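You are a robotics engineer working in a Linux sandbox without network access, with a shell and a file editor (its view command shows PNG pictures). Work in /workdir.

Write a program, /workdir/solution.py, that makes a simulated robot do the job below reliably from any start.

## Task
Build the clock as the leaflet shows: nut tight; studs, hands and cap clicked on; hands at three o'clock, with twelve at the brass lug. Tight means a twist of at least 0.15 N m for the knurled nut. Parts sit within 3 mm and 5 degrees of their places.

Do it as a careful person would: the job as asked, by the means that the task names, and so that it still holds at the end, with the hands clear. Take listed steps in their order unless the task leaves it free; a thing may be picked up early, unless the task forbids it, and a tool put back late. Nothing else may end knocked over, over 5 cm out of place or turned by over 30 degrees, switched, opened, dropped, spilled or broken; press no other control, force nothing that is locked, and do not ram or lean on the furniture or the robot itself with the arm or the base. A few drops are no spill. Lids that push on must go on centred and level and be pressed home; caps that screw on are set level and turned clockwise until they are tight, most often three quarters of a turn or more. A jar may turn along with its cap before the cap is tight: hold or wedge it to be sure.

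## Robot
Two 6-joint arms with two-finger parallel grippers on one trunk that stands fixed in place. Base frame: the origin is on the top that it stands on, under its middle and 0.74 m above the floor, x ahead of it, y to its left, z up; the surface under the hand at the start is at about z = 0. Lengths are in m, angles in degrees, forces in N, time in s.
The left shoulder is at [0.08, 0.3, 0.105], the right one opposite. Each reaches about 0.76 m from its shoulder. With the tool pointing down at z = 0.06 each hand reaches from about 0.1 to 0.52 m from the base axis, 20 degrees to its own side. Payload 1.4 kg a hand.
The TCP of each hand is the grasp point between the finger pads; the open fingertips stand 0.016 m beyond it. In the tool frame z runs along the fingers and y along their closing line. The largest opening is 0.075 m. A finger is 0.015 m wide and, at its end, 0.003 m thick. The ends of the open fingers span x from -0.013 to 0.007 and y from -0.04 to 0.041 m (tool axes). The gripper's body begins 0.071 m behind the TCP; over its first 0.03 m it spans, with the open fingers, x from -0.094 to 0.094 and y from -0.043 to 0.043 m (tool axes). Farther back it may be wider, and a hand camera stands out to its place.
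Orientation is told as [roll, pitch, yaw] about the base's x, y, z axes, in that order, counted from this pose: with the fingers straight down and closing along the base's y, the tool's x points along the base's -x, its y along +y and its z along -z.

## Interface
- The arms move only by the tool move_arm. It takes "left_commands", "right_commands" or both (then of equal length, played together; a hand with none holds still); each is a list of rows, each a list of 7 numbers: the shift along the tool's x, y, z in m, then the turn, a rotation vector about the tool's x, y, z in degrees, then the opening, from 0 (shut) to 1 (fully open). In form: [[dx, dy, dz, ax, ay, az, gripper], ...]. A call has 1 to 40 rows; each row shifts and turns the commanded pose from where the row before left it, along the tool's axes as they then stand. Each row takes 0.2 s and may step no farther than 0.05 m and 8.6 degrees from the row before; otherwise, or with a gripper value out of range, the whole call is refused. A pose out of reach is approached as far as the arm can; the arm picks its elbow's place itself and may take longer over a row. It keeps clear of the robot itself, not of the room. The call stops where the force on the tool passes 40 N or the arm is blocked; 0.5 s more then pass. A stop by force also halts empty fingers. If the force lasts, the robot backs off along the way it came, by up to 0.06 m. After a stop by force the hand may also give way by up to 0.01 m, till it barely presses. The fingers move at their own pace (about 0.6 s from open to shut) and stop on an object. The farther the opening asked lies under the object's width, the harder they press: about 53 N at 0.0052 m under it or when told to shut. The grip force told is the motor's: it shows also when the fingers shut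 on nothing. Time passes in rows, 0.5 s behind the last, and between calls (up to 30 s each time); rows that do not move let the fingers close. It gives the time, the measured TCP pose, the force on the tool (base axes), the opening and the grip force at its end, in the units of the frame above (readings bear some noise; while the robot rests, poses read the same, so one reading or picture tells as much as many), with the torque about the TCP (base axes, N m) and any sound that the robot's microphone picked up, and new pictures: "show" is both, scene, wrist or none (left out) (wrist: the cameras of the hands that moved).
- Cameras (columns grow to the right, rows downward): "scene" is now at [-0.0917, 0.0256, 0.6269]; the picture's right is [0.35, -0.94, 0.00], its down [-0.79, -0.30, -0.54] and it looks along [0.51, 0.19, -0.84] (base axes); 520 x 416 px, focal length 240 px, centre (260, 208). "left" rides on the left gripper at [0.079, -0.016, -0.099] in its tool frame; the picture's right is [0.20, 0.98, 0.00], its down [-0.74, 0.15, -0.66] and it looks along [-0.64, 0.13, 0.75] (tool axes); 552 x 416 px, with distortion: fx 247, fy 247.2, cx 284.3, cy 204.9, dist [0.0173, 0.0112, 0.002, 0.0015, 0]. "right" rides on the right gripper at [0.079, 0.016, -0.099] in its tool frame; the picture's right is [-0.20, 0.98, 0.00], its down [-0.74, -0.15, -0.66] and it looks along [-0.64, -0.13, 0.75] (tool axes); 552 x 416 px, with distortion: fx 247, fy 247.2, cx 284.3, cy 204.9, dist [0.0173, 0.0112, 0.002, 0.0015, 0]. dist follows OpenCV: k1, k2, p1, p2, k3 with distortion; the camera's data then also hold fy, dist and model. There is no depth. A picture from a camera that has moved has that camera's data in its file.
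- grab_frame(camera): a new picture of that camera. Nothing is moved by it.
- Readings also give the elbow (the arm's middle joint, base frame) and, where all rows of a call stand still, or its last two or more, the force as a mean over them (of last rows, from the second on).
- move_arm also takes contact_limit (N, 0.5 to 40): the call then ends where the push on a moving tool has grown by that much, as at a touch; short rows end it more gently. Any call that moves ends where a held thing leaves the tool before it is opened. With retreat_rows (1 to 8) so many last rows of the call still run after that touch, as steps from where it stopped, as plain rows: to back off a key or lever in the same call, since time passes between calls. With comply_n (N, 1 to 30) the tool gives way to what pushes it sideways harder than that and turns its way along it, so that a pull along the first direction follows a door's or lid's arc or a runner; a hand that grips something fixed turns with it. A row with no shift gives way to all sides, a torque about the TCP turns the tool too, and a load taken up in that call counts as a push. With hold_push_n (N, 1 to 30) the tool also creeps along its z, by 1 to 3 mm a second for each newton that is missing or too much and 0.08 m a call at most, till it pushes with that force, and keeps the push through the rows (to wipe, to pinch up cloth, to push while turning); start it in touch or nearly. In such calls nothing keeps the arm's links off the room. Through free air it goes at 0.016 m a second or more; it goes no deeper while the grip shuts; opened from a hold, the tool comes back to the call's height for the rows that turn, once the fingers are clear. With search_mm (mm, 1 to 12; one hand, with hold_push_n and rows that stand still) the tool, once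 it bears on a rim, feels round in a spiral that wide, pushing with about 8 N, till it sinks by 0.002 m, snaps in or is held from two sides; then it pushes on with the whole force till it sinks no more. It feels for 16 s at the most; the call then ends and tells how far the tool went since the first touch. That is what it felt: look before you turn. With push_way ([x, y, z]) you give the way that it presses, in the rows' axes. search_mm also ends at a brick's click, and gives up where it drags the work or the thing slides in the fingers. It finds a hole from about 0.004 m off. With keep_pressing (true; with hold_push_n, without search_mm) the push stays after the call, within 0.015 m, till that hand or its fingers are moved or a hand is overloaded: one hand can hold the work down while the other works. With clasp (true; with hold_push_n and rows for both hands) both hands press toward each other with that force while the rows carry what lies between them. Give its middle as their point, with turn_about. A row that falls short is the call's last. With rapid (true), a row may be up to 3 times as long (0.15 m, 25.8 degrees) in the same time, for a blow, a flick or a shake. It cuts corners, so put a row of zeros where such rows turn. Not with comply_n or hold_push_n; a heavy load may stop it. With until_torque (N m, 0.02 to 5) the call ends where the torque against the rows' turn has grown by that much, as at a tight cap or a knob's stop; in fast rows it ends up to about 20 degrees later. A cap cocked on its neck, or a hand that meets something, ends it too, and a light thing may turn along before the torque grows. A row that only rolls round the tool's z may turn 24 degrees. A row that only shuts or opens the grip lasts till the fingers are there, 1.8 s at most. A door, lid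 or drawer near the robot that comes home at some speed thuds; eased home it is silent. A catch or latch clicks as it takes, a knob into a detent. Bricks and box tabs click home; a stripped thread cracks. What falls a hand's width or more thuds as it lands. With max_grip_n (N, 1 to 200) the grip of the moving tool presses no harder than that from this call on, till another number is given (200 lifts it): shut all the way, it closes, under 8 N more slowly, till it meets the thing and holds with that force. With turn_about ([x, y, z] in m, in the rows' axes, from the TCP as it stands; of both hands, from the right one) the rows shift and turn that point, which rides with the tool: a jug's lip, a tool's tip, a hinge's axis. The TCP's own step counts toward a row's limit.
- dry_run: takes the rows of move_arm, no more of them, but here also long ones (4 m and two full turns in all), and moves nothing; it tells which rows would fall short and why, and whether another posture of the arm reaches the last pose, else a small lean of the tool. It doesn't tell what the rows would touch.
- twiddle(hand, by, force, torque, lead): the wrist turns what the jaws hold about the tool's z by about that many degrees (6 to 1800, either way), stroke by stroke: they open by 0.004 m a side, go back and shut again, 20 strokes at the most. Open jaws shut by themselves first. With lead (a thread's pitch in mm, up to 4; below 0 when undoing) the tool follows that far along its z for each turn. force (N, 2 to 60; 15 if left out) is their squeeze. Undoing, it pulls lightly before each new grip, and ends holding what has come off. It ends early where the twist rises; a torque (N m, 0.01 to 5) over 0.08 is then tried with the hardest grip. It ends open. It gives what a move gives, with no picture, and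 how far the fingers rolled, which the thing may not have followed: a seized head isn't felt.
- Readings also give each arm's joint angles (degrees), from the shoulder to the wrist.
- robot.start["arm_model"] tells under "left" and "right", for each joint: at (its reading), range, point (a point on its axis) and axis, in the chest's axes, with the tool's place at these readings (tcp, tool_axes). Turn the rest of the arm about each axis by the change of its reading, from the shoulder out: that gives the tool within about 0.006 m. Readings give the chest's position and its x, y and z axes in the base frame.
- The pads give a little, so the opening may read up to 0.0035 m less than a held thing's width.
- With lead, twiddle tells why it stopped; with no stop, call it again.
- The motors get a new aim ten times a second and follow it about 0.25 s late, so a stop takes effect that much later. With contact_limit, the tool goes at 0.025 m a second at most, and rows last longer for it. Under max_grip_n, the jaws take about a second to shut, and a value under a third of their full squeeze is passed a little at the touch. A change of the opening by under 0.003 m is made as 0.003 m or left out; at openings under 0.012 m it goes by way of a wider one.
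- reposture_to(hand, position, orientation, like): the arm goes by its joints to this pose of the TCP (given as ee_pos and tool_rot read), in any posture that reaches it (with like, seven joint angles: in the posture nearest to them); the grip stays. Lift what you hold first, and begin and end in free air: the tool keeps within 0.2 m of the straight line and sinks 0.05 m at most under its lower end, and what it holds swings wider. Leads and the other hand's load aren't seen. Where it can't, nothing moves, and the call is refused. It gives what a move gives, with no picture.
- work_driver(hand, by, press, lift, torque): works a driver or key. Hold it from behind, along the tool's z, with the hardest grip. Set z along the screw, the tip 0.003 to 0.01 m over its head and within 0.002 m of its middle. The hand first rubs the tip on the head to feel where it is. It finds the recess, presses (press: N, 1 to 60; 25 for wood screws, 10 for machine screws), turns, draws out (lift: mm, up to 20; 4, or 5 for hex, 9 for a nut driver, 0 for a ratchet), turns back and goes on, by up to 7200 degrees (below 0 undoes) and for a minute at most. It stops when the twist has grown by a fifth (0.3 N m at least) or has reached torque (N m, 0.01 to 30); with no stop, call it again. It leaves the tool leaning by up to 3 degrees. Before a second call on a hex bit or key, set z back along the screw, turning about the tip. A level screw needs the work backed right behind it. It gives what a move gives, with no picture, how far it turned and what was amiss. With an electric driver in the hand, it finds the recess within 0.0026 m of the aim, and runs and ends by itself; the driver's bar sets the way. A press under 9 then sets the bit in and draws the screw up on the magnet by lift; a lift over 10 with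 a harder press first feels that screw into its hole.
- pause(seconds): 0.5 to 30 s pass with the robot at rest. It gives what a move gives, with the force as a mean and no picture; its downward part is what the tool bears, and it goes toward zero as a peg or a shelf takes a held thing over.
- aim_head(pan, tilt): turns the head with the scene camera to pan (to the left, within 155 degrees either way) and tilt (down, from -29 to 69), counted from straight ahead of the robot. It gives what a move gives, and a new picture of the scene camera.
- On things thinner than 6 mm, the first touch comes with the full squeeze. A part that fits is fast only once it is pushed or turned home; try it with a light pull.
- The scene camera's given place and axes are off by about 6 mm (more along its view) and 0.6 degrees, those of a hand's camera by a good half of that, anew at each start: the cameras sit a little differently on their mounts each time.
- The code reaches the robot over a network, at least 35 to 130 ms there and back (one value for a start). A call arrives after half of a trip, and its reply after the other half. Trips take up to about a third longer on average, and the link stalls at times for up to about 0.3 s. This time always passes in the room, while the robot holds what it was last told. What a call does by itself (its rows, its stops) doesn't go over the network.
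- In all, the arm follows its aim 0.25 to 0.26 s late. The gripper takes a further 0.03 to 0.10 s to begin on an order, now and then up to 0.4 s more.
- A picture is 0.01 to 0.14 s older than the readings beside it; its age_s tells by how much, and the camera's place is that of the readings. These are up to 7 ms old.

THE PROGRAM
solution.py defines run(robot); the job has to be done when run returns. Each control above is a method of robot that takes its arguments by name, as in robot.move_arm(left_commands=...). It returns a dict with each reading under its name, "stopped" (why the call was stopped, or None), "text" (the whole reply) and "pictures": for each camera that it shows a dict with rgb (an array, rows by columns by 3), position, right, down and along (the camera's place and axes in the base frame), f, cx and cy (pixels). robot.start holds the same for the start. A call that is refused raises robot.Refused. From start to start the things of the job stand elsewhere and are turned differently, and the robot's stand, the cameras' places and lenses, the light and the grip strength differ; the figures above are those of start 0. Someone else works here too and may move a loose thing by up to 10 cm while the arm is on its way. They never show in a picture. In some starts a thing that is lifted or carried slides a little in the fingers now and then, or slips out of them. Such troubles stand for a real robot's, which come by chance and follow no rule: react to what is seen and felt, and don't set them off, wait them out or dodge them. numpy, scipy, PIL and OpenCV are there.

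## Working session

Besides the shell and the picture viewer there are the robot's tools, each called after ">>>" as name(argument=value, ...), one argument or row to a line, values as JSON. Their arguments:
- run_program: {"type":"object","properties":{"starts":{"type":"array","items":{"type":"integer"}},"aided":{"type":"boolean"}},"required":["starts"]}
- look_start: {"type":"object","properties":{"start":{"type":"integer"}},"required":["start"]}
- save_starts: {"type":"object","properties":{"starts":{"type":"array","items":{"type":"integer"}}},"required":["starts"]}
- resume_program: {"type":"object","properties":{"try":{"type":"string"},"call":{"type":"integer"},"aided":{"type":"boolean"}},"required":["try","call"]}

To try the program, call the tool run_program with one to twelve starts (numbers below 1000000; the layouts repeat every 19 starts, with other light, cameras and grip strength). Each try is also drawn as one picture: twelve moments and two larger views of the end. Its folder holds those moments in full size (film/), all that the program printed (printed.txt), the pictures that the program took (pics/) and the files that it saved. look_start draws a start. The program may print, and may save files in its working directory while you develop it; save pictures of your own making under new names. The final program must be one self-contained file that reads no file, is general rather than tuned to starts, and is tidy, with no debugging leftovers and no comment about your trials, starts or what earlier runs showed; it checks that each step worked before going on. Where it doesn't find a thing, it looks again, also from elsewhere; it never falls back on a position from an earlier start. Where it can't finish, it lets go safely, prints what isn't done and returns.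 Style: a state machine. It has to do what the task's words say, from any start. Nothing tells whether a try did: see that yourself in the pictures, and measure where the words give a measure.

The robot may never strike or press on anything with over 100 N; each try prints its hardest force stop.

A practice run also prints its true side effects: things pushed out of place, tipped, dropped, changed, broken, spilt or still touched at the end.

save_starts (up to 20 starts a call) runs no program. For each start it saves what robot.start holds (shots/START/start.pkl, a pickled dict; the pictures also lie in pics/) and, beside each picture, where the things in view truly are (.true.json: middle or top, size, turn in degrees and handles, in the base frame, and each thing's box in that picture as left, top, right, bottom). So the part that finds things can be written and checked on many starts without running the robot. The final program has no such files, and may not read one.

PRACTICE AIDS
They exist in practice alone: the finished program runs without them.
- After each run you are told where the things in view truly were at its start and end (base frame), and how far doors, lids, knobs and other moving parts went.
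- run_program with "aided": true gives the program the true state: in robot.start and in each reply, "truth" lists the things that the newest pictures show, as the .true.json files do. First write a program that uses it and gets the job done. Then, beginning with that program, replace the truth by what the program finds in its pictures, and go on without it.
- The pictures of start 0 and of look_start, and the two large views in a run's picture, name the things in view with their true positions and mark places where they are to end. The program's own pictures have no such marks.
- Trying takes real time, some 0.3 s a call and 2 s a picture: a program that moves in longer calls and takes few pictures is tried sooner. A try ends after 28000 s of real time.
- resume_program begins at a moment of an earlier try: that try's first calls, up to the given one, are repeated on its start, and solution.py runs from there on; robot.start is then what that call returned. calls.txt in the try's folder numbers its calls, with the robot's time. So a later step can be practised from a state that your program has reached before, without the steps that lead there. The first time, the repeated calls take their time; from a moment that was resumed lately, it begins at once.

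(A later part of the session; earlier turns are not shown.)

```bash
cd /workdir && cat src/g_job.py
```

```text
# ---------------------------------------------------------------- the job

class State(Enum):
    SURVEY = auto()
    CALIBRATE = auto()
    CHOOSE = auto()
    FIND = auto()
    SEARCH = auto()
    PICK = auto()
    HAND_OVER = auto()
    SET_ON = auto()
    LET_GO = auto()
    TIGHTEN = auto()
    POINT_HAND = auto()
    SNAP = auto()
    PRESS = auto()
    LIFT_FACE = auto()
    LAY_FACE = auto()
    TURN_FACE = auto()
    INSPECT = auto()
    RECOVER = auto()
    GIVE_UP = auto()
    FINISH = auto()
    END = auto()


def spiral(pitch, count):
    """Evenly spread places round a middle, the nearest first."""
    index = np.arange(count)
    return pitch * 0.55 * np.sqrt(index)[:, None] * np.c_[np.cos(2.4 * index), np.sin(2.4 * index)]


class Job:
    """The state machine. Each state is a method that returns the next state, or raises a Setback."""

    def __init__(self, robot):
        self.robot, self.rig = robot, Rig(robot)
        self.likely = {}
        self.name = None
        self.arm = self.rig.left
        self.held = None
        self.width = 0.0
        self.whereabouts = None
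        self.target = None
        self.setbacks = []

    @property
    def part(self):
        return PARTS[self.name]

    def run(self, state=State.SURVEY):
        while state is not State.END:
            log_state(self, state)
            try:
                state = getattr(self, state.name.lower())()
            except (Setback, self.robot.Refused) as setback:
                log('SETBACK', self.name, setback)
                self.setbacks.append(str(setback))
                state = {State.GIVE_UP: State.FINISH, State.FINISH: State.END}.get(state, State.RECOVER)
        missing = [name for name in PARTS if name not in self.rig.fitted]
        if missing:
            print('Not fitted: %s. What went wrong: %s.' % (', '.join(missing), '; '.join(dict.fromkeys(self.setbacks))))
        else:
            print('The clock is built.')

    # -- getting to know the bench

    def survey(self):
        for pan in (10, -15, 35):
            self.likely = self.rig.scan(pan)
            if all(self.likely[name] for name in ('case', 'board', 'face', 'movement')):
                self.rig.places.update({name: poses[0] for name, poses in self.likely.items() if poses})
                self.rig.places['stand'] = self.rig.places['face'] @ at(0, 0, -STAND_TOP)
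                return State.CALIBRATE
        raise Setback('the case, the board, the face and the movement are not all in sight')

    def calibrate(self):
        rig = self.rig
        views = [(0, 0.1, 0), (70, 0.08, 0.02), (-70, 0.08, 0.02), (0, 0.065, 0.02)]
        for arm, name in ((rig.left, 'case'), (rig.right, 'board')):
            pictures = rig.walk_round(arm, name, views)
            rig.identify(arm, name, pictures)
            if rig.study(arm, name, pictures) < 2:
                raise Setback('the views of the %s do not agree' % name)
        for arm, name in ((rig.right, 'case'), (rig.left, 'board')):
            rig.study(arm, name, rig.walk_round(arm, name, [(0, 0.1, 0.02)]))
            if arm.side not in rig.fingers_seen:
                raise Setback('the %s camera does not show the fingers' % arm.side)
        rig.places.update({name: rig.places['board'] @ part.stock for name, part in PARTS.items()
                           if part.stock is not None})
        return State.CHOOSE

    def choose(self):
        self.name = next((name for name in PARTS if name not in self.rig.fitted), None)
        self.setbacks, self.rig.left.clicked = [], False
        if self.name is None:
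            return State.FINISH
        return State.FIND if self.part.stock is None else State.PICK

    def find(self):
        rig = self.rig
        for guess in self.likely[self.name][:3]:
            for picture in rig.views(guess[:3, 3], 0.09):
                if self.name == 'face':
                    fit = fit_face(picture, frame(guess[:3, 3]), LYING * 2, 45, 45)
                else:
                    fit = recognise(picture, MOVEMENT, turnings(guess, 10), LYING * 2, 40)
                log('find', self.name, fit.quality, pp(fit.pose), near(self.name, fit.pose))
                if fit.quality > 0.6:
                    rig.places[self.name] = levelled(fit.pose)
                    return State.LIFT_FACE if self.name == 'face' else State.PICK
        raise Setback('the %s is not to be found' % self.name)

    def search(self):
        """Look for a small part that has gone astray: on its seat, on its peg, then all round."""
        rig, name = self.rig, self.name
        seat, stock = rig.case @ self.part.seat, rig.places['board'] @ self.part.stock
        rig.places.pop(name, None)
        if norm((self.whereabouts - seat[:3, 3])[:2]) < 0.05:
            if any(rig.see_seated(picture, name) is not None for picture in rig.views(seat[:3, 3], 0.1)):
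                self.arm, self.target, self.width = rig.left, seat, self.part.width * MM
                return {'washer': State.INSPECT, 'nut': State.TIGHTEN}.get(name, State.PRESS)
        place = None
        if norm((self.whereabouts - stock[:3, 3])[:2]) < 0.03:
            for picture in rig.views(stock[:3, 3], 0.075):
                place = rig.see_part(picture, name, stock, 14, 0.55)
        place = rig.search(name, self.whereabouts) if place is None else frame(stock[:3, 3], place[:3, :3])
        if place is None:
            raise Setback('the %s is not to be found' % name)
        rig.places[name] = place
        return State.PICK

    # -- taking parts to the case

    def pick(self):
        rig, name, place = self.rig, self.name, self.rig.places[self.name]
        self.whereabouts, ground = place[:3, 3], rig.ground(place[:3, 3])
        arm, grasp, self.target = rig.plan_pick(name)
        by_spindle = name == 'movement' and self.target is not None
        self.arm, self.width = arm, (9.5 if by_spindle else self.part.width) * MM

        def see(picture, guess, reach):
            found = rig.see_part(picture, name, guess, reach)
            if found is None:
                raise Setback('the %s is not where it lay' % name)
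            return found

        rig.park(rig.other(arm))
        arm.set_grip(self.width + GRIP_ROOM + 0.003 * (name == 'movement'), wait=False)
        rig.travel(arm, shift(z=0.05 if name == 'movement' else 0.035) @ place @ grasp)
        picture = arm.look()
        board = rig.see_board(picture) if ground == BOARD_TOP * MM else None
        expected = place if board is None else levelled(board @ inverse(rig.places['board']) @ place)
        place = see(picture, expected, 35 if board is None else 14)
        if norm((place - expected)[:2, 3]) > 0.02 or abs(difference(expected, place)[5]) > 10 * DEG:
            raise Setback('the %s has been moved' % name)
        arm.glide(shift(z=0.012) @ place @ grasp, pace=0.01, rest=0)
        arm.correct(shift(z=0.012) @ place @ grasp)
        ground += (place - rig.places[name])[2, 3]
        if not by_spindle and arm.touch(shift(z=ground + 0.004 - arm.lowest(place @ grasp)) @ place @ grasp, 0.024):
            log('  ground off', (arm.lowest(arm.tool) - ground) / MM)
            place = see(arm.look(), shift(z=arm.lowest(arm.tool) - ground + 0.5 * MM) @ place, 16)
        arm.lower(place @ grasp, (4,))
        self.held = inverse(arm.tool) @ see(arm.look(), place, 6)
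        self.held[1, 3] = 0
        arm.set_grip(0)
        log_arm(arm, 'grip')
        if not arm.holds(self.width):
            raise Setback('the fingers did not close on the %s' % name)
        gripped = rig.see_part(arm.look(), name, arm.tool @ self.held, 6, 0.8 if name == 'cap' else 0.6)
        if gripped is not None:
            self.held = inverse(arm.tool) @ gripped
        log('held', pp(self.held))
        del rig.places[name]
        arm.glide(shift(z=0.02) @ arm.tool, pace=0.008, rest=0)
        return State.SET_ON if self.target is None else State.HAND_OVER

    def check_grip(self):
        if not self.arm.holds(self.width):
            raise Setback('the %s has slipped out of the fingers' % self.name)

    def hang(self):
        """How far the held part reaches below the fingertips."""
        return max(0.0, tip_of(self.arm.tool)[2] - (self.arm.tool @ self.held)[2, 3])

    def release(self, width, rise=0.035):
        self.arm.glide(self.arm.tool, rest=0)
        self.arm.set_grip(width)
        self.held = None
        self.arm.rise(rise)

    def put_down(self, place):
        arm, tool = self.arm, place @ inverse(self.held)
        self.rig.travel(arm, shift(z=0.014) @ tool, self.hang())
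        arm.correct(shift(z=0.014) @ tool)
        self.check_grip()
        arm.touch(shift(z=0.002) @ tool, 0.022)
        log_arm(arm, 'put')
        self.release(arm.opening + 0.018, 0.045)

    def hand_over(self):
        self.put_down(self.target)
        self.rig.places[self.name] = resting(self.name, self.target)
        return State.PICK

    def sight(self):
        """Look at the held part and the clock together: the picture, the clock's fit, and whether the part slid."""
        self.check_grip()
        picture = self.arm.look()
        case = self.rig.see_clock(picture, placed(self.part.model, self.arm.tool @ self.held))
        return picture, case, self.check_hold(picture, placed(clock(self.rig.fitted), case.pose))

    def check_hold(self, picture, scenery):
        """See whether the part has slid in the fingers, and if so, where to."""
        tool, model = self.arm.tool, placed(self.part.model, self.held)
        steady = fit_before(picture, model, tool, STEADY, 0, scenery)
        turns = [(0, 0), (-7, 0), (7, 0)]
        if self.name in POINTED and steady.quality < 0.7:
            turns += [(0, side * yaw) for yaw in (5, 10, 15, 20, 25) for side in (-1, 1)]
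        fits = [fit_before(picture, model, tool @ turn(0, *np.radians(each)), SLIPPED, 12, scenery) for each in turns]
        fit = max(fits, key=lambda each: each.quality + 0.05 * (each is fits[0]))
        log('in hand', steady.quality, fit.quality, fit.count, difference(tool, fit.pose) / POSE_UNITS, near(self.name, fit.pose @ self.held))
        slid = fit.quality > max(0.65, steady.quality + 0.15)
        if slid:
            log('  SLID')
            self.held = inverse(tool) @ fit.pose @ self.held
        return slid

    def pin_down(self, picture, ledge):
        """The part rests on a ledge: so it is where its line of sight meets that height."""
        pose = self.arm.tool @ self.held
        ray = pose[:3, 3] - picture.pose[:3, 3]
        self.held = inverse(self.arm.tool) @ frame(ray * (ledge - self.height()) * MM / ray[2]) @ pose
        log('  held', pp(self.held))

    def above_seat(self, height, offset=(0, 0)):
        """The tool pose that holds the part this many mm above its seat."""
        return shift(*offset, height * MM) @ self.target @ inverse(self.held)

    def height(self):
        return ((self.arm.tool @ self.held)[2, 3] - self.target[2, 3]) / MM

    def aim_at(self, seat, share=1.0):
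        """Move the target toward a seat as a picture has shown it."""
        turned = wrap(heading(seat) - heading(self.target)) if self.name in POINTED else 0.0
        self.target = frame(share * (seat - self.target)[:3, 3]) @ self.target @ turn(z=share * turned)

    def set_on(self):
        rig, arm, part = self.rig, self.arm, self.part
        self.target = rig.case @ part.seat
        if self.name not in POINTED:
            facing = heading(inverse(self.held) @ frame(axes=TOOL_DOWN))
            self.target = frame(self.target[:3, 3]) @ turn(z=arm.bearing(self.target[:3, 3]) - facing)
        rig.travel(arm, self.above_seat(part.ledges[0] + 17), self.hang())
        self.whereabouts = self.target[:3, 3]
        picture, case, _ = self.sight()
        seat = rig.seat_by_picture(picture, self.name, case.pose, placed(part.model, arm.tool @ self.held))
        rig.follow_case(picture, case)
        self.aim_at(arm.camera_at(picture.joints, arm.errors) @ inverse(picture.pose) @ case.pose @ seat)
        if part.probe:
            self.probe(seat)
        self.thread_on(seat)
        return {'movement': State.LET_GO, 'washer': State.LET_GO, 'nut': State.TIGHTEN,
                'hour hand': State.POINT_HAND, 'minute hand': State.POINT_HAND}.get(self.name, State.SNAP)

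    def probe(self, seat):
        """Rest the part beside its way in. Its height is then known, so that a picture tells just where it is."""
        arm, ledge = self.arm, self.part.ledges[0]
        for side in (1, -1):
            aside = side * self.part.probe * MM * arm.tool[:2, 1]
            arm.lower(self.above_seat(ledge + 6, aside), (3,), 1.2 * MM)
            if arm.touch(self.above_seat(ledge, aside), 0.014) and -1.5 < self.height() - ledge < 5.5:
                log('  probed', self.height() - ledge)
                picture, case, _ = self.sight()
                self.aim_at(case.pose @ seat)
                return self.pin_down(picture, ledge)
            log('  PROBE MISSED', self.height() - ledge)
            arm.glide(self.above_seat(ledge + 9, aside), pace=0.005)
        raise Setback('the %s does not come to rest where it should' % self.name)

    def thread_on(self, seat):
        """Lower the part past its ledges. Where it catches, aim better, and at where the way in is likeliest now."""
        ledges, aim, gain = list(self.part.ledges), np.zeros(2), 0.7
        spots = spiral(0.3 * MM, 400)
        odds = (1 + (np.linalg.norm(spots, axis=1) / (0.9 * MM)) ** 2) ** -2
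        for _ in range(14 if self.part.probe else 30):
            spot = spots[odds.argmax()]
            while self.passes(ledges[0], aim + spot):
                del ledges[0]
                if not ledges:
                    return
            miss = (self.arm.tool @ self.held - self.target)[:2, 3] - spot
            picture, case, slid = self.sight()
            if slid and self.part.probe:
                self.pin_down(picture, ledges[0])
            seen = case.pose @ seat
            caught = (self.arm.tool @ self.held - seen)[:2, 3]
            log('  caught', caught / MM, 'spot', spot / MM, 'miss', miss / MM, 'aim', aim / MM)
            for place, share in ((caught, 0.75), (spot, 0.2)):
                odds *= 1 - share * np.exp(-0.5 * (np.linalg.norm(spots - place, axis=1) / (0.45 * MM)) ** 2)
            seen[2, 3] = self.target[2, 3]
            self.aim_at(seen, 0.5)
            aim, gain = np.clip(aim - gain * miss, -9 * MM, 9 * MM), 0.45
        raise Setback('the %s does not go on' % self.name)

    def passes(self, ledge, offset):
        """Come down gently on a ledge from above; tells whether the part has gone past it."""
        self.arm.glide(self.above_seat(ledge + 7, offset), pace=0.01, rest=0)
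        for depth in (5, 8, 11):
            self.arm.glide(self.above_seat(ledge - depth, offset), pace=0.003, rest=0)
            log('  peck', ledge, 'h', self.height() - ledge, 'at', (self.arm.tool @ self.held - self.target)[:2, 3] / MM, self.arm.reply['left_force'])
            if self.height() < ledge - min(3.0, 0.4 * ledge):
                return True
            if self.height() > ledge - 0.8 and self.arm.borne > 2:
                break
        return False

    # -- making parts fast

    def let_go(self):
        self.arm.glide(self.above_seat(-3), pace=0.003)
        log('  seated', self.height())
        self.release((self.part.width + 12) * MM)
        return State.INSPECT

    def tighten(self):
        """Run the nut down stroke by stroke, with the fingertips just clear of the washer, and twist it tight."""
        arm, axis = self.arm, self.target[:3, 3] + 3 * MM * UP

        def tool(angle):
            return upright(axis, arm.bearing(axis) + angle * DEG)

        def roll():
            return wrap(heading(arm.tool @ frame(axes=TOOL_DOWN)) - arm.bearing(axis)) / DEG

        def wind_back():
            arm.glide(arm.tool, rest=0)
            arm.set_grip(0.036)
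            arm.glide(*map(tool, np.linspace(roll(), 100, 14)[1:]), rest=0)
            arm.settle(tool(100), MM)

        if self.held is None:
            arm.set_grip(0.036)
            self.rig.travel(arm, shift(z=0.035) @ tool(0))
            arm.lower(tool(0), within=MM)
        else:
            arm.glide(self.above_seat(3), pace=0.003)
            log('  nut at', self.height())
        self.held = None
        wind_back()
        if not arm.touch(shift(z=-0.002) @ tool(100), 0.016):
            raise Setback('the fingers do not feel the face beside the nut')
        axis[2] = tip_of(arm.tool)[2] + 5 * MM
        log('  axis', axis / MM)
        arm.glide(shift(z=0.002) @ tool(100), pace=0.005, rest=0)
        arm.settle(tool(100), MM)
        friction = [0.0]
        for _ in range(20):
            arm.set_grip(0, squeeze=12)
            log_arm(arm, 'nut grip')
            if not arm.holds(self.width):
                axis[2] += MM * np.sign(arm.opening - self.width)
            elif arm.glide(*map(tool, np.linspace(100, -95, 26)[1:]), push=2.5, until_torque=0.2,
                           max_grip_n=FULL_SQUEEZE):
                friction.append(arm.twist)
                log_arm(arm, 'stroke')
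            else:
                for angle in np.arange(roll() - 2, max(roll() - 45, -112), -3):
                    arm.glide(tool(angle))
                    log_arm(arm, 'twist')
                    if arm.twist - np.median(friction) > 0.27:
                        self.release(0.04)
                        return State.INSPECT
            wind_back()
        raise Setback('the nut does not get tight')

    def push_home(self, tool, forces):
        """Press harder and harder until a click is heard."""
        for force in forces:
            self.arm.glide(tool, push=force, pace=0.005)
            log('  push', force, (tip_of(self.arm.tool) - tip_of(tool)) / MM, self.arm.reply['left_force'], self.arm.clicked)
            if self.arm.clicked:
                return True
        return False

    def point_hand(self):
        """Turn a hand that sits loose on its spindle until it points right: once it has clicked on, it is fast."""
        arm = self.arm
        for _ in range(6):
            self.aim_at(self.sight()[1].pose @ self.part.seat)
            off = difference(self.target, arm.tool @ self.held)
            log('  pointing', off / POSE_UNITS)
            if abs(off[5]) < 1.2 * DEG:
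                return State.SNAP
            tool = self.above_seat(self.height(), (arm.tool @ self.held - self.target)[:2, 3])
            arm.correct(tool)
            arm.glide(tool, pace=0.003)
        raise Setback('the %s does not point where it should' % self.name)

    def snap(self):
        offset = (self.arm.tool @ self.held - self.target)[:2, 3]
        tool, self.held = self.above_seat(0, offset), None
        clicked = self.push_home(tool, (8, 13, 18, 22))
        self.release((self.part.width + 14) * MM, 0.02)
        return State.INSPECT if clicked else State.PRESS

    def press(self):
        arm = self.arm
        top = max(solid.corners[:, 2].max() for solid in self.part.model)
        tool = upright(self.target[:3, 3] + (top + MM) * UP, heading(arm.tool @ frame(axes=TOOL_DOWN)))
        arm.set_grip(0.0095 if self.name in HANDS else 0)
        arm.lower(shift(z=0.005) @ tool, (6,))
        clicked = self.push_home(tool, (10, 20, 26, 31, 35))
        arm.glide(shift(z=0.015) @ tool)
        if not clicked:
            raise Setback('the %s does not click on' % self.name)
        return State.INSPECT

    # -- the face

    def lift_face(self):
        rig = self.rig
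        arm, side, yaw, dip, laid = rig.plan_face(len(self.setbacks))
        self.arm, self.width, face = arm, 8 * MM, rig.places['face']
        rig.park(rig.other(arm))
        arm.set_grip(0.032, wait=False)
        rig.travel(arm, shift(z=0.07) @ rim_pinch(face, yaw, dip, side) @ shift(z=-0.035), 0.03)
        offsets = np.array(list(product(range(-16, 17, 8), range(-16, 17, 8), (-6, 0, 6)))) * MM
        fit = recognise(arm.look(), FACE, [frame(offset) @ face for offset in offsets], UNSURE, 6)
        log('face by holder', fit.quality, fit.count, difference(face, fit.pose) / POSE_UNITS)
        if fit.quality < 0.42:
            raise Setback('the face is not where it lay')
        pinch = rim_pinch(fit.pose, yaw, dip, side)
        arm.glide(pinch @ shift(z=-0.035), rest=0)
        arm.correct(pinch @ shift(z=-0.035))
        arm.glide(pinch, pace=0.008)
        log('at rim', difference(pinch, arm.tool) / POSE_UNITS)
        if norm(difference(pinch, arm.tool)[:3]) > 0.008:
            arm.glide(pinch @ shift(z=-0.035), pace=0.008)
            raise Setback('the fingers do not get to the rim of the face')
        raised = rim_raised(fit.pose, yaw, dip, side)
        arm.glide(shift(z=0.008) @ pinch, rest=0)
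        arm.set_grip(0.018, wait=False)
        arm.glide(raised, pace=0.004)
        arm.set_grip(0)
        arm.glide(shift(z=0.06) @ raised, pace=0.008)
        log_arm(arm, 'lifted')
        if not arm.holds(self.width):
            raise Setback('the fingers did not close on the face')
        self.held = inverse(sideways((0, 0, 0), yaw, 0, side)) @ frame(0.069 * level(yaw) - 0.004 * UP, face[:3, :3])
        self.target = laid
        arm.load = (1.4, self.held[:3, 3])
        del rig.places['face']
        return State.LAY_FACE

    def lay_face(self):
        rig, arm, laid = self.rig, self.arm, self.target
        watcher, middle = rig.other(arm), rig.case[:3, 3]
        side = np.sign(arm.tool[2, 1])
        square = heading(sideways((0, 0, 0), laid, 0, side) @ self.held)

        def tool(height):
            return (frame(middle + height * UP) @ turn(*(LAYING_DIP * level(laid + np.pi / 2))) @ turn(z=square)
                    @ inverse(self.held))

        rig.travel(arm, tool(0.09), 0.04)
        watcher.set_grip(FULL_OPENING, wait=False)
        rig.travel(watcher, rig.watching(watcher, middle), 0.075)
        spread, reach = UNSURE, 30
        for height in (0.072, 0.066, 0.06, 0.056, LAYING_HEIGHT):
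            fit = fit_face(watcher.look(), arm.tool @ self.held, spread, reach)
            log('face held', difference(arm.tool @ self.held, fit.pose) / POSE_UNITS, pp(inverse(rig.case) @ fit.pose))
            if fit.quality < 0.5:
                raise Setback('the face is not to be seen in the fingers')
            self.held, spread, reach = inverse(arm.tool) @ fit.pose, [2, 2, 1, 1, 1, 2] * POSE_UNITS, 6
            twist = wrap(heading(rig.case) - heading(fit.pose), np.pi / 2)
            square = heading(fit.pose) + twist * (abs(twist) < 7 * DEG)
            if height > LAYING_HEIGHT:
                arm.lower(tool(height), (10, 4) if height > 0.07 else (0,))
        arm.glide(tool(LAYING_HEIGHT), pace=0.003)
        log('laid', pp(inverse(rig.case) @ arm.tool @ self.held))
        self.release_face()
        rig.park(arm)
        return State.TURN_FACE

    def release_face(self):
        arm = self.arm
        arm.load, self.held = (0.0, np.zeros(3)), None
        arm.set_grip(0.03)
        arm.glide(arm.tool @ shift(z=-0.035), pace=0.005)
        arm.rise(0.06)

    def turn_face(self):
        rig = self.rig
        for picture in rig.views(rig.case[:3, 3], 0.1, (0, 60)):
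            fit = fit_face(picture, rig.case @ shift(z=0.033), UNSURE, 20, 45)
            lying = inverse(rig.case) @ fit.pose
            log('face lies', pp(lying))
            if fit.quality > 0.5 and lying[2, 3] < (RIM + 4) * MM:
                rig.fitted.append('face')
                return State.CHOOSE
        raise Setback('the face has not gone down over the pins')

    # -- checking

    def inspect(self):
        rig, arm = self.rig, self.arm
        arm.set_grip(0.05, wait=False)
        arm.rise(0.09 - tip_of(arm.tool)[2])
        for picture in chain([arm.look()], rig.views(self.target[:3, 3], 0.1, (60, -60))):
            off = rig.see_seated(picture, self.name)
            if off is not None and norm(off[:2]) < 2.5 * MM and abs(off[5]) * (self.name in POINTED) < 4 * DEG:
                rig.fitted.append(self.name)
                return State.CHOOSE
        raise Setback('the %s does not sit at its place' % self.name)

    # -- when things go wrong

    def back_off(self):
        """Open the fingers and take them out of the way."""
        if tilt(self.arm.tool) < 130 * DEG:
            self.release_face()
        else:
            self.release(max(self.arm.opening, self.width) + 0.012, 0.045)

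    def recover(self):
        rig, arm, name = self.rig, self.arm, self.name
        log_arm(arm, 'recover')
        if len(self.setbacks) > 6:
            return State.GIVE_UP
        if name is None:
            return State.SURVEY
        if self.held is not None and arm.holds(self.width):
            rig.places.pop(name, None)
            arm.rise(0.045)
            if name == 'face':
                return State.LAY_FACE
            self.target = rig.handover_place(arm, name, inverse(self.held))
            return State.SET_ON if self.target is None else State.HAND_OVER
        if self.held is not None:
            self.whereabouts = tip_of(arm.tool)
        log_loss(self)
        self.back_off()
        if self.part.stock is not None:
            return State.SEARCH
        self.likely = rig.scan(10)
        return State.FIND

    def give_up(self):
        """Put down what is held, and leave the clock as it is."""
        rig, arm = self.rig, self.arm
        if self.held is None or not arm.holds(self.width):
            self.back_off()
        elif self.name == 'face':
            tool = frame(rig.places['stand'][:3, 3] + STAND_TOP * MM * UP - (arm.tool @ self.held)[:3, 3]) @ arm.tool
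            rig.travel(arm, shift(z=0.03) @ tool, 0.04)
            arm.touch(shift(z=0.02) @ tool, 0.03)
            self.release_face()
        else:
            arm.rise(0.045)
            self.put_down(frame(next(rig.free_spots(self.name)), (arm.tool @ self.held)[:3, :3]))
        return State.FINISH

    def finish(self):
        for arm in (self.rig.left, self.rig.right):
            self.rig.park(arm)
        return State.END


def run(robot):
    Job(robot).run()
```

```bash
cd /workdir && cat src/f_rig.py src/e_bench.py
```

```text
# ---------------------------------------------------------------- the bench as the cameras see it

UNSURE = np.array([10, 10, 6, 2, 2, 3]) * POSE_UNITS
KNOWN = np.array([5, 5, 3, 0.8, 0.8, 2]) * POSE_UNITS
LYING = np.array([8, 8, 0.3, 0.1, 0.1, 6]) * POSE_UNITS
SLIPPED = np.array([4, 0.7, 4, 0.5, 6, 1.5]) * POSE_UNITS
STEADY = 0.2 * POSE_UNITS
SHIFTED = np.array([1, 1, 0.01, 0.01, 0.01, 0.01]) * POSE_UNITS
STOCKED_BOARD = BOARD + [solid for name in HANDS for solid in placed(PARTS[name].model, PARTS[name].stock)]


def fit_face(picture, guess, spread, reach, span=8):
    """The face: first its disc, then the turn at which its four holes show."""
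    disc = fit_model(picture, FACE[:1] + FACE[5:], guess, spread, reach)
    holes = recognise(picture, untraced(FACE[:1]) + FACE[1:5], turnings(disc.pose, 2, span), SHIFTED, 2)
    fit = fit_model(picture, FACE, frame(disc.pose[:3, 3], holes.pose[:3, :3]), spread)
    log('face', disc.quality, holes.quality, fit.quality, pp(fit.pose), near('face', fit.pose))
    return fit._replace(quality=min(fit.quality, 2 * holes.quality))


def fit_before(picture, model, guess, spread, reach, scenery):
    """Fit a model that stands out against other solids, which are given in the base frame."""
    return fit_model(picture, untraced(placed(scenery, inverse(guess))) + model, guess, spread, reach)


class Rig(Bench):
    """Finds things, and learns from them how the arms' readings are off."""

    def __init__(self, robot):
        super().__init__(robot)
        self.calibration = Calibration([self.left, self.right])
        self.fingers_seen = set()

    def scan(self, pan):
        """Likely places of the large things, by the head camera."""
        for arm in (self.left, self.right):
            self.park(arm)
        picture = Picture(self.robot.aim_head(pan=pan, tilt=58)['pictures']['scene'])
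        for arm in (self.left, self.right):
            picture.cover += [ball[:3] + ball[3] * block(-1, 1, -1, 1, -1, 1) / MM for ball in arm.hull(arm.joints)]
            picture.cover.append(arm.pivots[0] * [1, 1, 0] + block(-60, 55, -110, 110, 0, 30))
        found = {name: find_outline(picture, *how) for name, how in OUTLINES.items()}
        log('scan', {name: [(round(score, 2), *(pose[:2, 3] / MM).round().tolist()) for score, pose in some[:2]] for name, some in found.items()})
        return {name: [pose @ at(0, 0, STAND_TOP * (name == 'face')) for score, pose in some if score > 0.2]
                for name, some in found.items()}

    def see_fingers(self, arm, picture):
        cover, picture.cover = picture.cover, picture.cover[:-2]
        fit = fit_model(picture, fingertips(arm.opening), arm.tool, [4, 4, 4, 0.05, 0.05, 0.05] * POSE_UNITS, reach=16)
        picture.cover = cover
        log('fingers', arm.side, fit.quality, difference(arm.tool, fit.pose)[:3] / MM)
        if fit.quality > 0.75 and self.calibration.saw_fingers(arm, picture, fit):
            self.fingers_seen.add(arm.side)

    def see_mark(self, arm, picture, name, fit):
        """Take in a fit of the case or the board."""
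        log('mark', arm.side, name, fit.quality, difference(self.places[name], fit.pose) / POSE_UNITS)
        if fit.quality < 0.55:
            return False
        taken = self.calibration.saw_mark(arm, name, picture, fit)
        self.places.update({mark: self.calibration.mark(mark) for mark in self.calibration.marks})
        log('   taken', taken, pp(self.places[name]), near(name, self.places[name]))
        return taken

    def walk_round(self, arm, name, views):
        """Pictures of the case or the board from several sides. They also show where the fingers are."""
        pictures = []
        for turned, height, back in views:
            picture = self.view(arm, self.places[name][:3, 3], height, turned * DEG, back)
            if picture is not None:
                self.see_fingers(arm, picture)
                pictures.append(picture)
        return pictures

    def identify(self, arm, name, pictures):
        """Find out which way round the case or the board lies, by the picture that shows it best."""
        guess, model = self.places[name], CASE if name == 'case' else STOCKED_BOARD
        guesses = turnings(guess, 5) if name == 'case' else [each for quarter in turnings(guess, 90)
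                                                             for each in turnings(quarter, 3, 6)]
        fits = [recognise(arm.locate(picture), model, guesses, UNSURE, 45) for picture in pictures]
        log('identify', name, [(round(fit.quality, 2), round(heading(fit.pose) / DEG)) for fit in fits], near(name, guess))
        best = max(fits, key=lambda fit: fit.quality, default=None)
        if best is None or best.quality < 0.65:
            raise Setback('the %s is not to be made out' % name)
        self.calibration.add_mark(name, best.pose)
        self.places[name] = self.calibration.mark(name)

    def study(self, arm, name, pictures):
        """Learn from pictures of the case or the board; tells in how many of them it was seen."""
        seen = 0
        for picture in pictures:
            fit = fit_model(arm.locate(picture), CASE if name == 'case' else BOARD, self.places[name], UNSURE, 30)
            seen += self.see_mark(arm, picture, name, fit)
        return seen

    def scenery(self):
        """What may lie behind a part in a picture, in the base frame."""
        return placed(BOARD, self.places['board']) + placed(clock(self.fitted), self.case)

    def see_board(self, picture):
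        """The board's pose by this picture, or None."""
        fit = fit_model(picture, BOARD, self.places['board'], UNSURE, 30)
        log('board', fit.quality, fit.count, difference(self.places['board'], fit.pose) / POSE_UNITS)
        return fit.pose if fit.quality > 0.75 else None

    def see_part(self, picture, name, guess, reach, least=0.42):
        """Where a part lies that is expected at a pose, or None."""
        scenery = placed(self.scenery(), frame((guess - self.places.get(name, guess))[:3, 3]))
        fit = fit_before(picture, PARTS[name].model, guess, LYING, reach, scenery)
        log('see', name, fit.quality, fit.count, difference(guess, fit.pose) / POSE_UNITS, near(name, fit.pose))
        if fit.quality < least or fit.count < 8:
            return None
        turned = heading(fit.pose) - heading(guess) if name in POINTED else 0.0
        return frame((*fit.pose[:2, 3], guess[2, 3])) @ turn(z=turned) @ frame(axes=guess[:3, :3])

    def views(self, point, height, turns=(0,)):
        """Pictures of a place from these sides, each by the nearer hand that can show it."""
        arms = sorted((self.left, self.right), key=lambda arm: norm(point - arm.pivots[0]) + 0.1 * (arm is self.right))
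        for turned in turns:
            for arm in arms:
                picture = self.view(arm, point, height, turned * DEG, 0.01)
                if picture is not None:
                    yield picture
                    break

    def spot(self, picture, name, around, radius):
        """Where a picture shows the colour and outline of a small part, away from the other things; best first."""
        posts = self.posts([name, 'board', 'face', *['case'] * ('face' in self.fitted)])
        found = [(score, pose) for ground in np.array([0, BOARD_TOP, FACE_TOP]) * MM
                 for score, pose in find_part(picture, name, ground, around, radius)
                 if score > 0.33 and self.ground(pose[:3, 3]) == ground and post_gaps(np.c_[[pose[:3, 3]], 0], posts) > 0]
        log('spot', name, [(round(score, 2), *(pose[:3, 3] / MM).round().tolist()) for score, pose in found], near(name, frame(around)))
        return [pose for _, pose in sorted(found, key=lambda each: -each[0])]

    def confirm(self, name, guess):
        """The place of a small part by a close look at where it seems to lie, or None."""
        for picture in self.views(guess[:3, 3], guess[2, 3] + 0.06):
            for closer in self.spot(picture, name, guess[:3, 3], 0.02)[:1]:
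                place = self.see_part(picture, name, closer, 8)
                if place is not None and coverage(picture, PARTS[name].model, place) > 0.45:
                    return place
        return None

    def search(self, name, around):
        """Where a small part lies, by views of the place where it was last and then of the whole bench; or None."""
        bench = [(np.array([x, y, 0]), (0,)) for y in (0, 0.2, -0.2, 0.4) for x in (0.22, 0.42)]
        for point, turns in [(around * [1, 1, 0], (0, 75, -75)), *bench]:
            for picture in self.views(point, 0.13, turns):
                for guess in self.spot(picture, name, point, 0.15)[:2]:
                    place = self.confirm(name, guess)
                    if place is not None:
                        return place
        return None

    def see_clock(self, picture, hidden=()):
        """The case's pose by a picture of it and all that is on it, partly behind solids given in the base frame."""
        model = clock(self.fitted) + untraced(placed(hidden, inverse(self.case)))
        fit = fit_model(picture, model, self.case, KNOWN, 10)
        log('clock', fit.quality, difference(self.case, fit.pose) / POSE_UNITS, near('case', fit.pose))
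        if fit.quality < 0.5:
            raise Setback('the clock is not to be seen where it stood')
        return fit

    def see_seated(self, picture, name):
        """How a part on the clock is shifted and turned from its seat; None if the picture does not show it there."""
        part = PARTS[name]
        others = [each for each in self.fitted if each != name]
        case = self.see_clock(picture, placed(part.model, self.case @ part.seat)).pose
        seat = case @ part.seat
        fit = max((fit_before(picture, part.model, guess, LYING, 8, placed(clock(others), case))
                   for guess in (turnings(seat, 8, 40) if name in HANDS else [seat])), key=lambda each: each.quality)
        covered = fit.quality - 0.15 if name in POINTED else coverage(picture, part.model, seat)
        log('inspect', name, fit.quality, covered, difference(seat, fit.pose) / POSE_UNITS, near(name, fit.pose))
        if covered < 0.45:
            return None
        return difference(seat, fit.pose) * (fit.quality > 0.6)

    def follow_case(self, picture, fit):
        self.calibration.loosen('case')
        self.see_mark(self.left, picture, 'case', fit)

    def seat_by_picture(self, picture, name, case, hidden):
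        """A part's seat in the case's frame, moved to where the spindle or the pin shows."""
        seat = PARTS[name].seat
        if name == 'movement':
            return seat
        model = [solid._replace(traced=solid.traced and np.abs(solid.corners - seat[:3, 3])[:, :2].max() < 0.013
                                and solid.paint != 'hole') for solid in clock(self.fitted)]
        fit = fit_model(picture, model + untraced(placed(hidden, inverse(case))), case, SHIFTED)
        log('seat', fit.quality, fit.count, difference(case, fit.pose)[:2] / MM)
        sound = fit.quality > 0.65 and norm(difference(case, fit.pose)[:2]) < MM
        return inverse(case) @ fit.pose @ seat if sound else seat

# ---------------------------------------------------------------- the work bench: keeping clear, and getting about

POSTS = {**{name: [(0, 0, part.width / 2, 11)] for name, part in PARTS.items()},
         'case': [(0, 0, 73, RIM + 1), (95, 0, 30, 9)] + [(x, y, 5, PIN_TOP + 1) for x, y in PINS],
         'board': [(0, 0, 88, 8)] + [(x, y, 30, 8) for x in (-66, 66) for y in (-58, 58)]
         + [(*part.stock[:2, 3] / MM, 5, 24) for part in PARTS.values() if part.stock is not None],
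         'movement': [(-4, 0, 43, 17), (0, 0, 6, 54)], 'face': [(0, 0, 86, 9)], 'washer': [(0, 0, 14, 4)],
         'hour hand': [(x, 0, 8, 7) for x in range(0, 37, 12)], 'minute hand': [(x, 0, 8, 7) for x in range(0, 61, 12)],
         'stand': [(0, 0, 44, STAND_TOP + 1)], 'leaflet': []}
"""Upright cylinders (x, y, radius, top) round each thing."""
GRIP_ROOM = 16 * MM
LAYING_DIP, LAYING_HEIGHT = 9 * DEG, 49 * MM


class Bench:
    """Both arms, and the places of the things on the table."""

    def __init__(self, robot):
        self.robot = robot
        self.left, self.right = Arm(robot, 'left'), Arm(robot, 'right')
        self.places = {}
        self.fitted = []

    @property
    def case(self):
        return self.places['case']

    def other(self, arm):
        return self.right if arm is self.left else self.left

    def things(self):
        return {**self.places, **{name: self.case @ PARTS[name].seat for name in self.fitted}}

    def posts(self, without=()):
        """Upright cylinders (x, y, radius, top) round the things on the table."""
        return np.array([(*carry(pose, (x * MM, y * MM, 0))[:2], radius * MM, pose[2, 3] + top * MM)
                         for name, pose in self.things().items() if name not in without
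                         for x, y, radius, top in POSTS[name]]).reshape(-1, 4)

    def ground(self, point):
        """The height of the flat top under a point."""
        if 'face' in self.fitted and norm((point - self.case[:3, 3])[:2]) < 0.085:
            return FACE_TOP * MM
        x, y, _ = carry(inverse(self.places['board']), point)
        return BOARD_TOP * MM if abs(x) < 0.09 and abs(y) < 0.0815 else 0.0

    def headroom(self, arm, joints):
        """How far the hand and forearm keep from what is tall: the leaflet, the wall and the robot itself."""
        hull = arm.hull(joints)
        hand, moving, upper = hull[:len(arm.HULL)], hull[:len(arm.HULL) + 4], hull[-5:]
        trunk = np.array([(0, 0, 0.05, 1)] + [(*each.pivots[0, :2], 0.065, 0.15) for each in (self.left, self.right)])
        gaps = [post_gaps(moving, trunk), ball_gaps(hand, upper), (moving[:, 1] - moving[:, 3] + 0.43).min()]
        if 'leaflet' in self.places:
            x, y, z = carry(inverse(self.places['leaflet']), moving[:, :3]).T
            spare = np.array([12] * 4 + [40] * 2 + [12] * 2 + [40] * 4) * MM
            gaps.append((np.maximum.reduce([0.34 * z - 0.94 * x, abs(y) - 0.21, z - 0.265]) - moving[:, 3] - spare).min())
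        return min(gaps)

    def clearance(self, arm, joints, without=()):
        """The same, with the table, the things on it, and the other kit that lies beyond the face's stand."""
        hand = arm.hull(joints)[:len(arm.HULL)]
        floor = np.clip(hand[:, 1] + hand[:, 3] - self.places['stand'][1, 3] - 0.1, 0, 0.025)
        return min(self.headroom(arm, joints), post_gaps(hand, self.posts(without)),
                   (hand[:, 2] - hand[:, 3] - floor)[1:].min())

    def ease(self, arm, tools, without=()):
        """How much room the arm has at these poses, in mm from things or degrees from its joints' limits."""
        least = 15.0
        for tool in tools:
            joints = arm.posture(tool)
            if arm.leeway(joints) < 3 * DEG:
                return -1.0
            least = min(least, 2 * (arm.leeway(joints) / DEG - 3), self.clearance(arm, joints, without) / MM - 2)
        return least

    def aloft(self, arm, tool, height=0.0):
        """A posture with the fingertips at least this high above their place in a pose, leaning out if it is far."""
        tip = tip_of(tool)
        for lean in np.arange(0, 51, 5) * DEG:
            leaning = turn(*(-lean * level(arm.bearing(tip) + np.pi / 2)))
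            joints = arm.posture(frame((*tip[:2], max(height, tip[2]))) @ leaning @ frame(-tip) @ tool)
            if arm.leeway(joints) > 2.5 * DEG:
                return joints
        return None

    def travel(self, arm, tool, hang=0.0):
        """Go to a pose: high enough over what lies on the way, and drawing the arm in to pass what is tall."""
        goal = self.aloft(arm, tool)
        if goal is None:
            raise Setback('the %s hand cannot reach the place' % arm.side)
        way = np.array([tip_of(arm.tool_at(joints)) for joints in np.linspace(arm.joints, goal, 14)])
        posts = self.posts()
        near = (np.linalg.norm(way[:, None, :2] - posts[:, :2], axis=2) < posts[:, 2] + 0.07).any(0)
        height = posts[near, 3].max(initial=0.03) + hang + 0.016
        first, last = (joints if raised is None else raised for joints, raised in
                       ((arm.joints, self.aloft(arm, arm.tool, height)), (goal, self.aloft(arm, tool, height))))

        def room(via):
            stops = [first, *via, last]
            return min(0, *(self.headroom(arm, joints) for leg in zip(stops, stops[1:]) for joints in np.linspace(*leg, 12)))

        inward = [arm.drawn_in(first), arm.drawn_in(last)]
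        via = max(([], inward[:1], inward[1:], inward), key=lambda via: round(room(via), 3))
        log('travel', arm.side, 'via', len(via), 'room', room(via) / MM, 'height', height / MM)
        stops = [first] * int(way[0, 2] < height - 0.004) + via + [last] * int(way[-1, 2] < height - 0.004)
        arm.swing(*stops, goal)

    def park(self, arm):
        yaw, reach = (70 * DEG, 0.25) if arm is self.left else (-5 * DEG, 0.22)
        goal = upright(arm.pivots[0] * [1, 1, 0] + reach * level(yaw) + 0.13 * UP, yaw)
        if norm(arm.tool[:3, 3] - goal[:3, 3]) > 0.03:
            self.travel(arm, goal)

    def viewpoint(self, arm, point, height, turned=0.0, back=0.0):
        """A pose to look at a point from, the camera turned about it from the arm's bearing; or None."""
        for extra, short in product(np.array([0, 30, -30, 60, -60, 90, -90, 120, -120]) * DEG, (0, 0.04)):
            yaw = arm.bearing(point) + turned + extra
            tool = upright((*(point[:2] - (back + short) * level(yaw)[:2]), height), yaw)
            joints = self.aloft(arm, tool)
            if joints is not None and self.clearance(arm, joints) > 0.004:
                return tool
        return None

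    def view(self, arm, point, height, turned, back):
        """A picture of a point from such a viewpoint, or None where the arm cannot get there."""
        tool = self.viewpoint(arm, point, height, turned, back)
        if tool is None:
            return None
        self.park(self.other(arm))
        arm.set_grip(FULL_OPENING, wait=False)
        with suppress(OutOfReach):
            self.travel(arm, tool)
        return arm.look()

    # -- planning

    def grasps(self, arm, name, place, lean=0.0):
        """Tool poses in the frame of a part by which the arm can take it from this place."""
        part = PARTS[name]
        for yaw in (0, np.pi) if name in HANDS else arm.bearing(place[:3, 3]) + ROLLS - heading(place):
            grasp = upright((0, 0, (21 if name == 'movement' else part.hold) * MM), yaw, lean)
            if self.can_take(arm, name, place @ grasp):
                yield grasp

    def can_take(self, arm, name, tool):
        """Whether the arm reaches a pose, with room for its open fingers right down to the ground."""
        fingers = [(finger.corners[:, None] + finger.corners).reshape(-1, 3) / 2
                   for finger in fingertips(PARTS[name].width * MM + GRIP_ROOM)]
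        points = carry(tool, np.vstack(fingers))
        points[:, 2] += self.ground(tip_of(tool)) + 5 * MM - points[:, 2].min()
        return (post_gaps(np.c_[points, np.zeros(len(points))], self.posts([name])) > 3 * MM
                and self.ease(arm, [tool, shift(z=0.03) @ tool], [name]) > 1)

    def fitting_grasp(self, name, place):
        """The grasp by which the left hand can take a part from this place to its seat, or None."""
        if name not in POINTED:
            return next(self.grasps(self.left, name, place), None)
        grasp = upright((-4 * MM * (name == 'movement'), 0, PARTS[name].hold * MM), 0)
        return grasp if self.can_take(self.left, name, place @ grasp) else None

    def free_spots(self, name):
        """Places on the table within reach of both hands, the freest first."""
        grid = np.array(list(product(np.arange(0.12, 0.45, 0.005), np.arange(-0.2, 0.2, 0.005), [0])))
        posts = self.posts([name])
        room = (np.linalg.norm(grid[:, None, :2] - posts[:, :2], axis=2) - posts[:, 2]).min(1)
        reach = np.maximum(*(np.linalg.norm((grid - arm.pivots[0])[:, :2], axis=1) - most
                             for arm, most in ((self.left, 0.41), (self.right, 0.44))))
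        merit = np.minimum(room, 0.075) + 0.15 * np.minimum(np.linalg.norm(grid, axis=1), 0.25) - (reach > 0)
        for _ in range(4):
            spot = grid[merit.argmax()]
            merit[np.linalg.norm(grid - spot, axis=1) < 0.025] = -1
            yield spot

    def handover_place(self, arm, name, grasp):
        """Where the arm can put a part down so that the left hand can take it on to its seat, or None."""
        posts = self.posts([name])
        outline = np.vstack([solid.corners for solid in PARTS[name].model])
        for spot in self.free_spots(name):
            for roll in ROLLS:
                place = frame(spot) @ turn(z=arm.bearing(spot) + roll - heading(grasp @ frame(axes=TOOL_DOWN)))
                if (post_gaps(np.c_[carry(place, outline), np.zeros(len(outline))], posts) > 0.012
                        and self.can_take(arm, name, place @ grasp) and self.fitting_grasp(name, place) is not None):
                    return place
        return None

    def plan_pick(self, name):
        """The arm and grasp to take a part with, and where to put it down if it cannot go straight to its seat."""
        place = self.places[name]
        grasp = self.fitting_grasp(name, place)
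        if grasp is not None:
            return self.left, grasp, None
        for lean, arm in product(np.array([0, 10, -10, 20, -20, 28, 36, 45]) * DEG, (self.right, self.left)):
            for grasp in self.grasps(arm, name, place, lean):
                handover = self.handover_place(arm, name, grasp)
                if handover is not None:
                    return arm, grasp, handover
        raise Setback('the %s lies out of reach' % name)

    def plan_face(self, attempt):
        """How to carry the face by its rim: the arm, its side, its yaw and dip there, and its yaw at the case.
        Every second attempt comes from another side, where there is one."""
        face, plans = self.places['face'], []
        turned = wrap(heading(self.case) - heading(face), np.pi / 2)
        for arm, side, yaw in product((self.right, self.left), (1, -1), np.arange(-120, 141, 3) * DEG):
            laying = rim_pinch(self.case @ shift(z=LAYING_HEIGHT + 0.012), yaw + turned, LAYING_DIP, side)
            room = self.ease(arm, [laying, laying @ shift(z=-0.03), shift(z=0.045) @ laying], ['case', 'face'])
            for dip in np.array([14, 19, 24, 28, 33, 38]) * DEG if room > 0 else ():
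                pinch = rim_pinch(face, yaw, dip, side)
                raised, before = rim_raised(face, yaw, dip, side), pinch @ shift(z=-0.035)
                tools = [pinch, before, raised, shift(z=0.07) @ before, shift(z=0.06) @ raised]
                ease = min(room, self.ease(arm, tools, ['face', 'stand']))
                if ease > 0:
                    plans.append((dip / DEG - ease, (arm, side, yaw, dip, yaw + turned)))
        log('face plans', [(round(c), p[0].side, p[1], *np.degrees(p[2:]).round().astype(int).tolist()) for c, p in sorted(plans, key=lambda plan: plan[0])[:4]])
        if not plans:
            raise Setback('no hand can carry the face to the case')
        distinct = []
        for _, plan in sorted(plans, key=lambda each: each[0]):
            if all(plan[:2] != other[:2] or abs(plan[2] - other[2]) > 14 * DEG for other in distinct):
                distinct.append(plan)
        return distinct[attempt // 2 % len(distinct)]

    def watching(self, arm, point):
        """A pose from which the arm can watch the other one work at a point."""
        busy = self.other(arm).hull(self.other(arm).joints)
        for back, turned in product((0.04, 0.07, 0.1), ROLLS[:7]):
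            yaw = arm.bearing(point) + turned
            tool = upright(point - back * level(yaw) + 0.145 * UP, yaw)
            joints = self.aloft(arm, tool)
            if joints is not None and self.clearance(arm, joints) > 0.004 and ball_gaps(arm.hull(joints), busy) > 0.025:
                return tool
        raise Setback('the %s hand has no room to watch' % arm.side)
```

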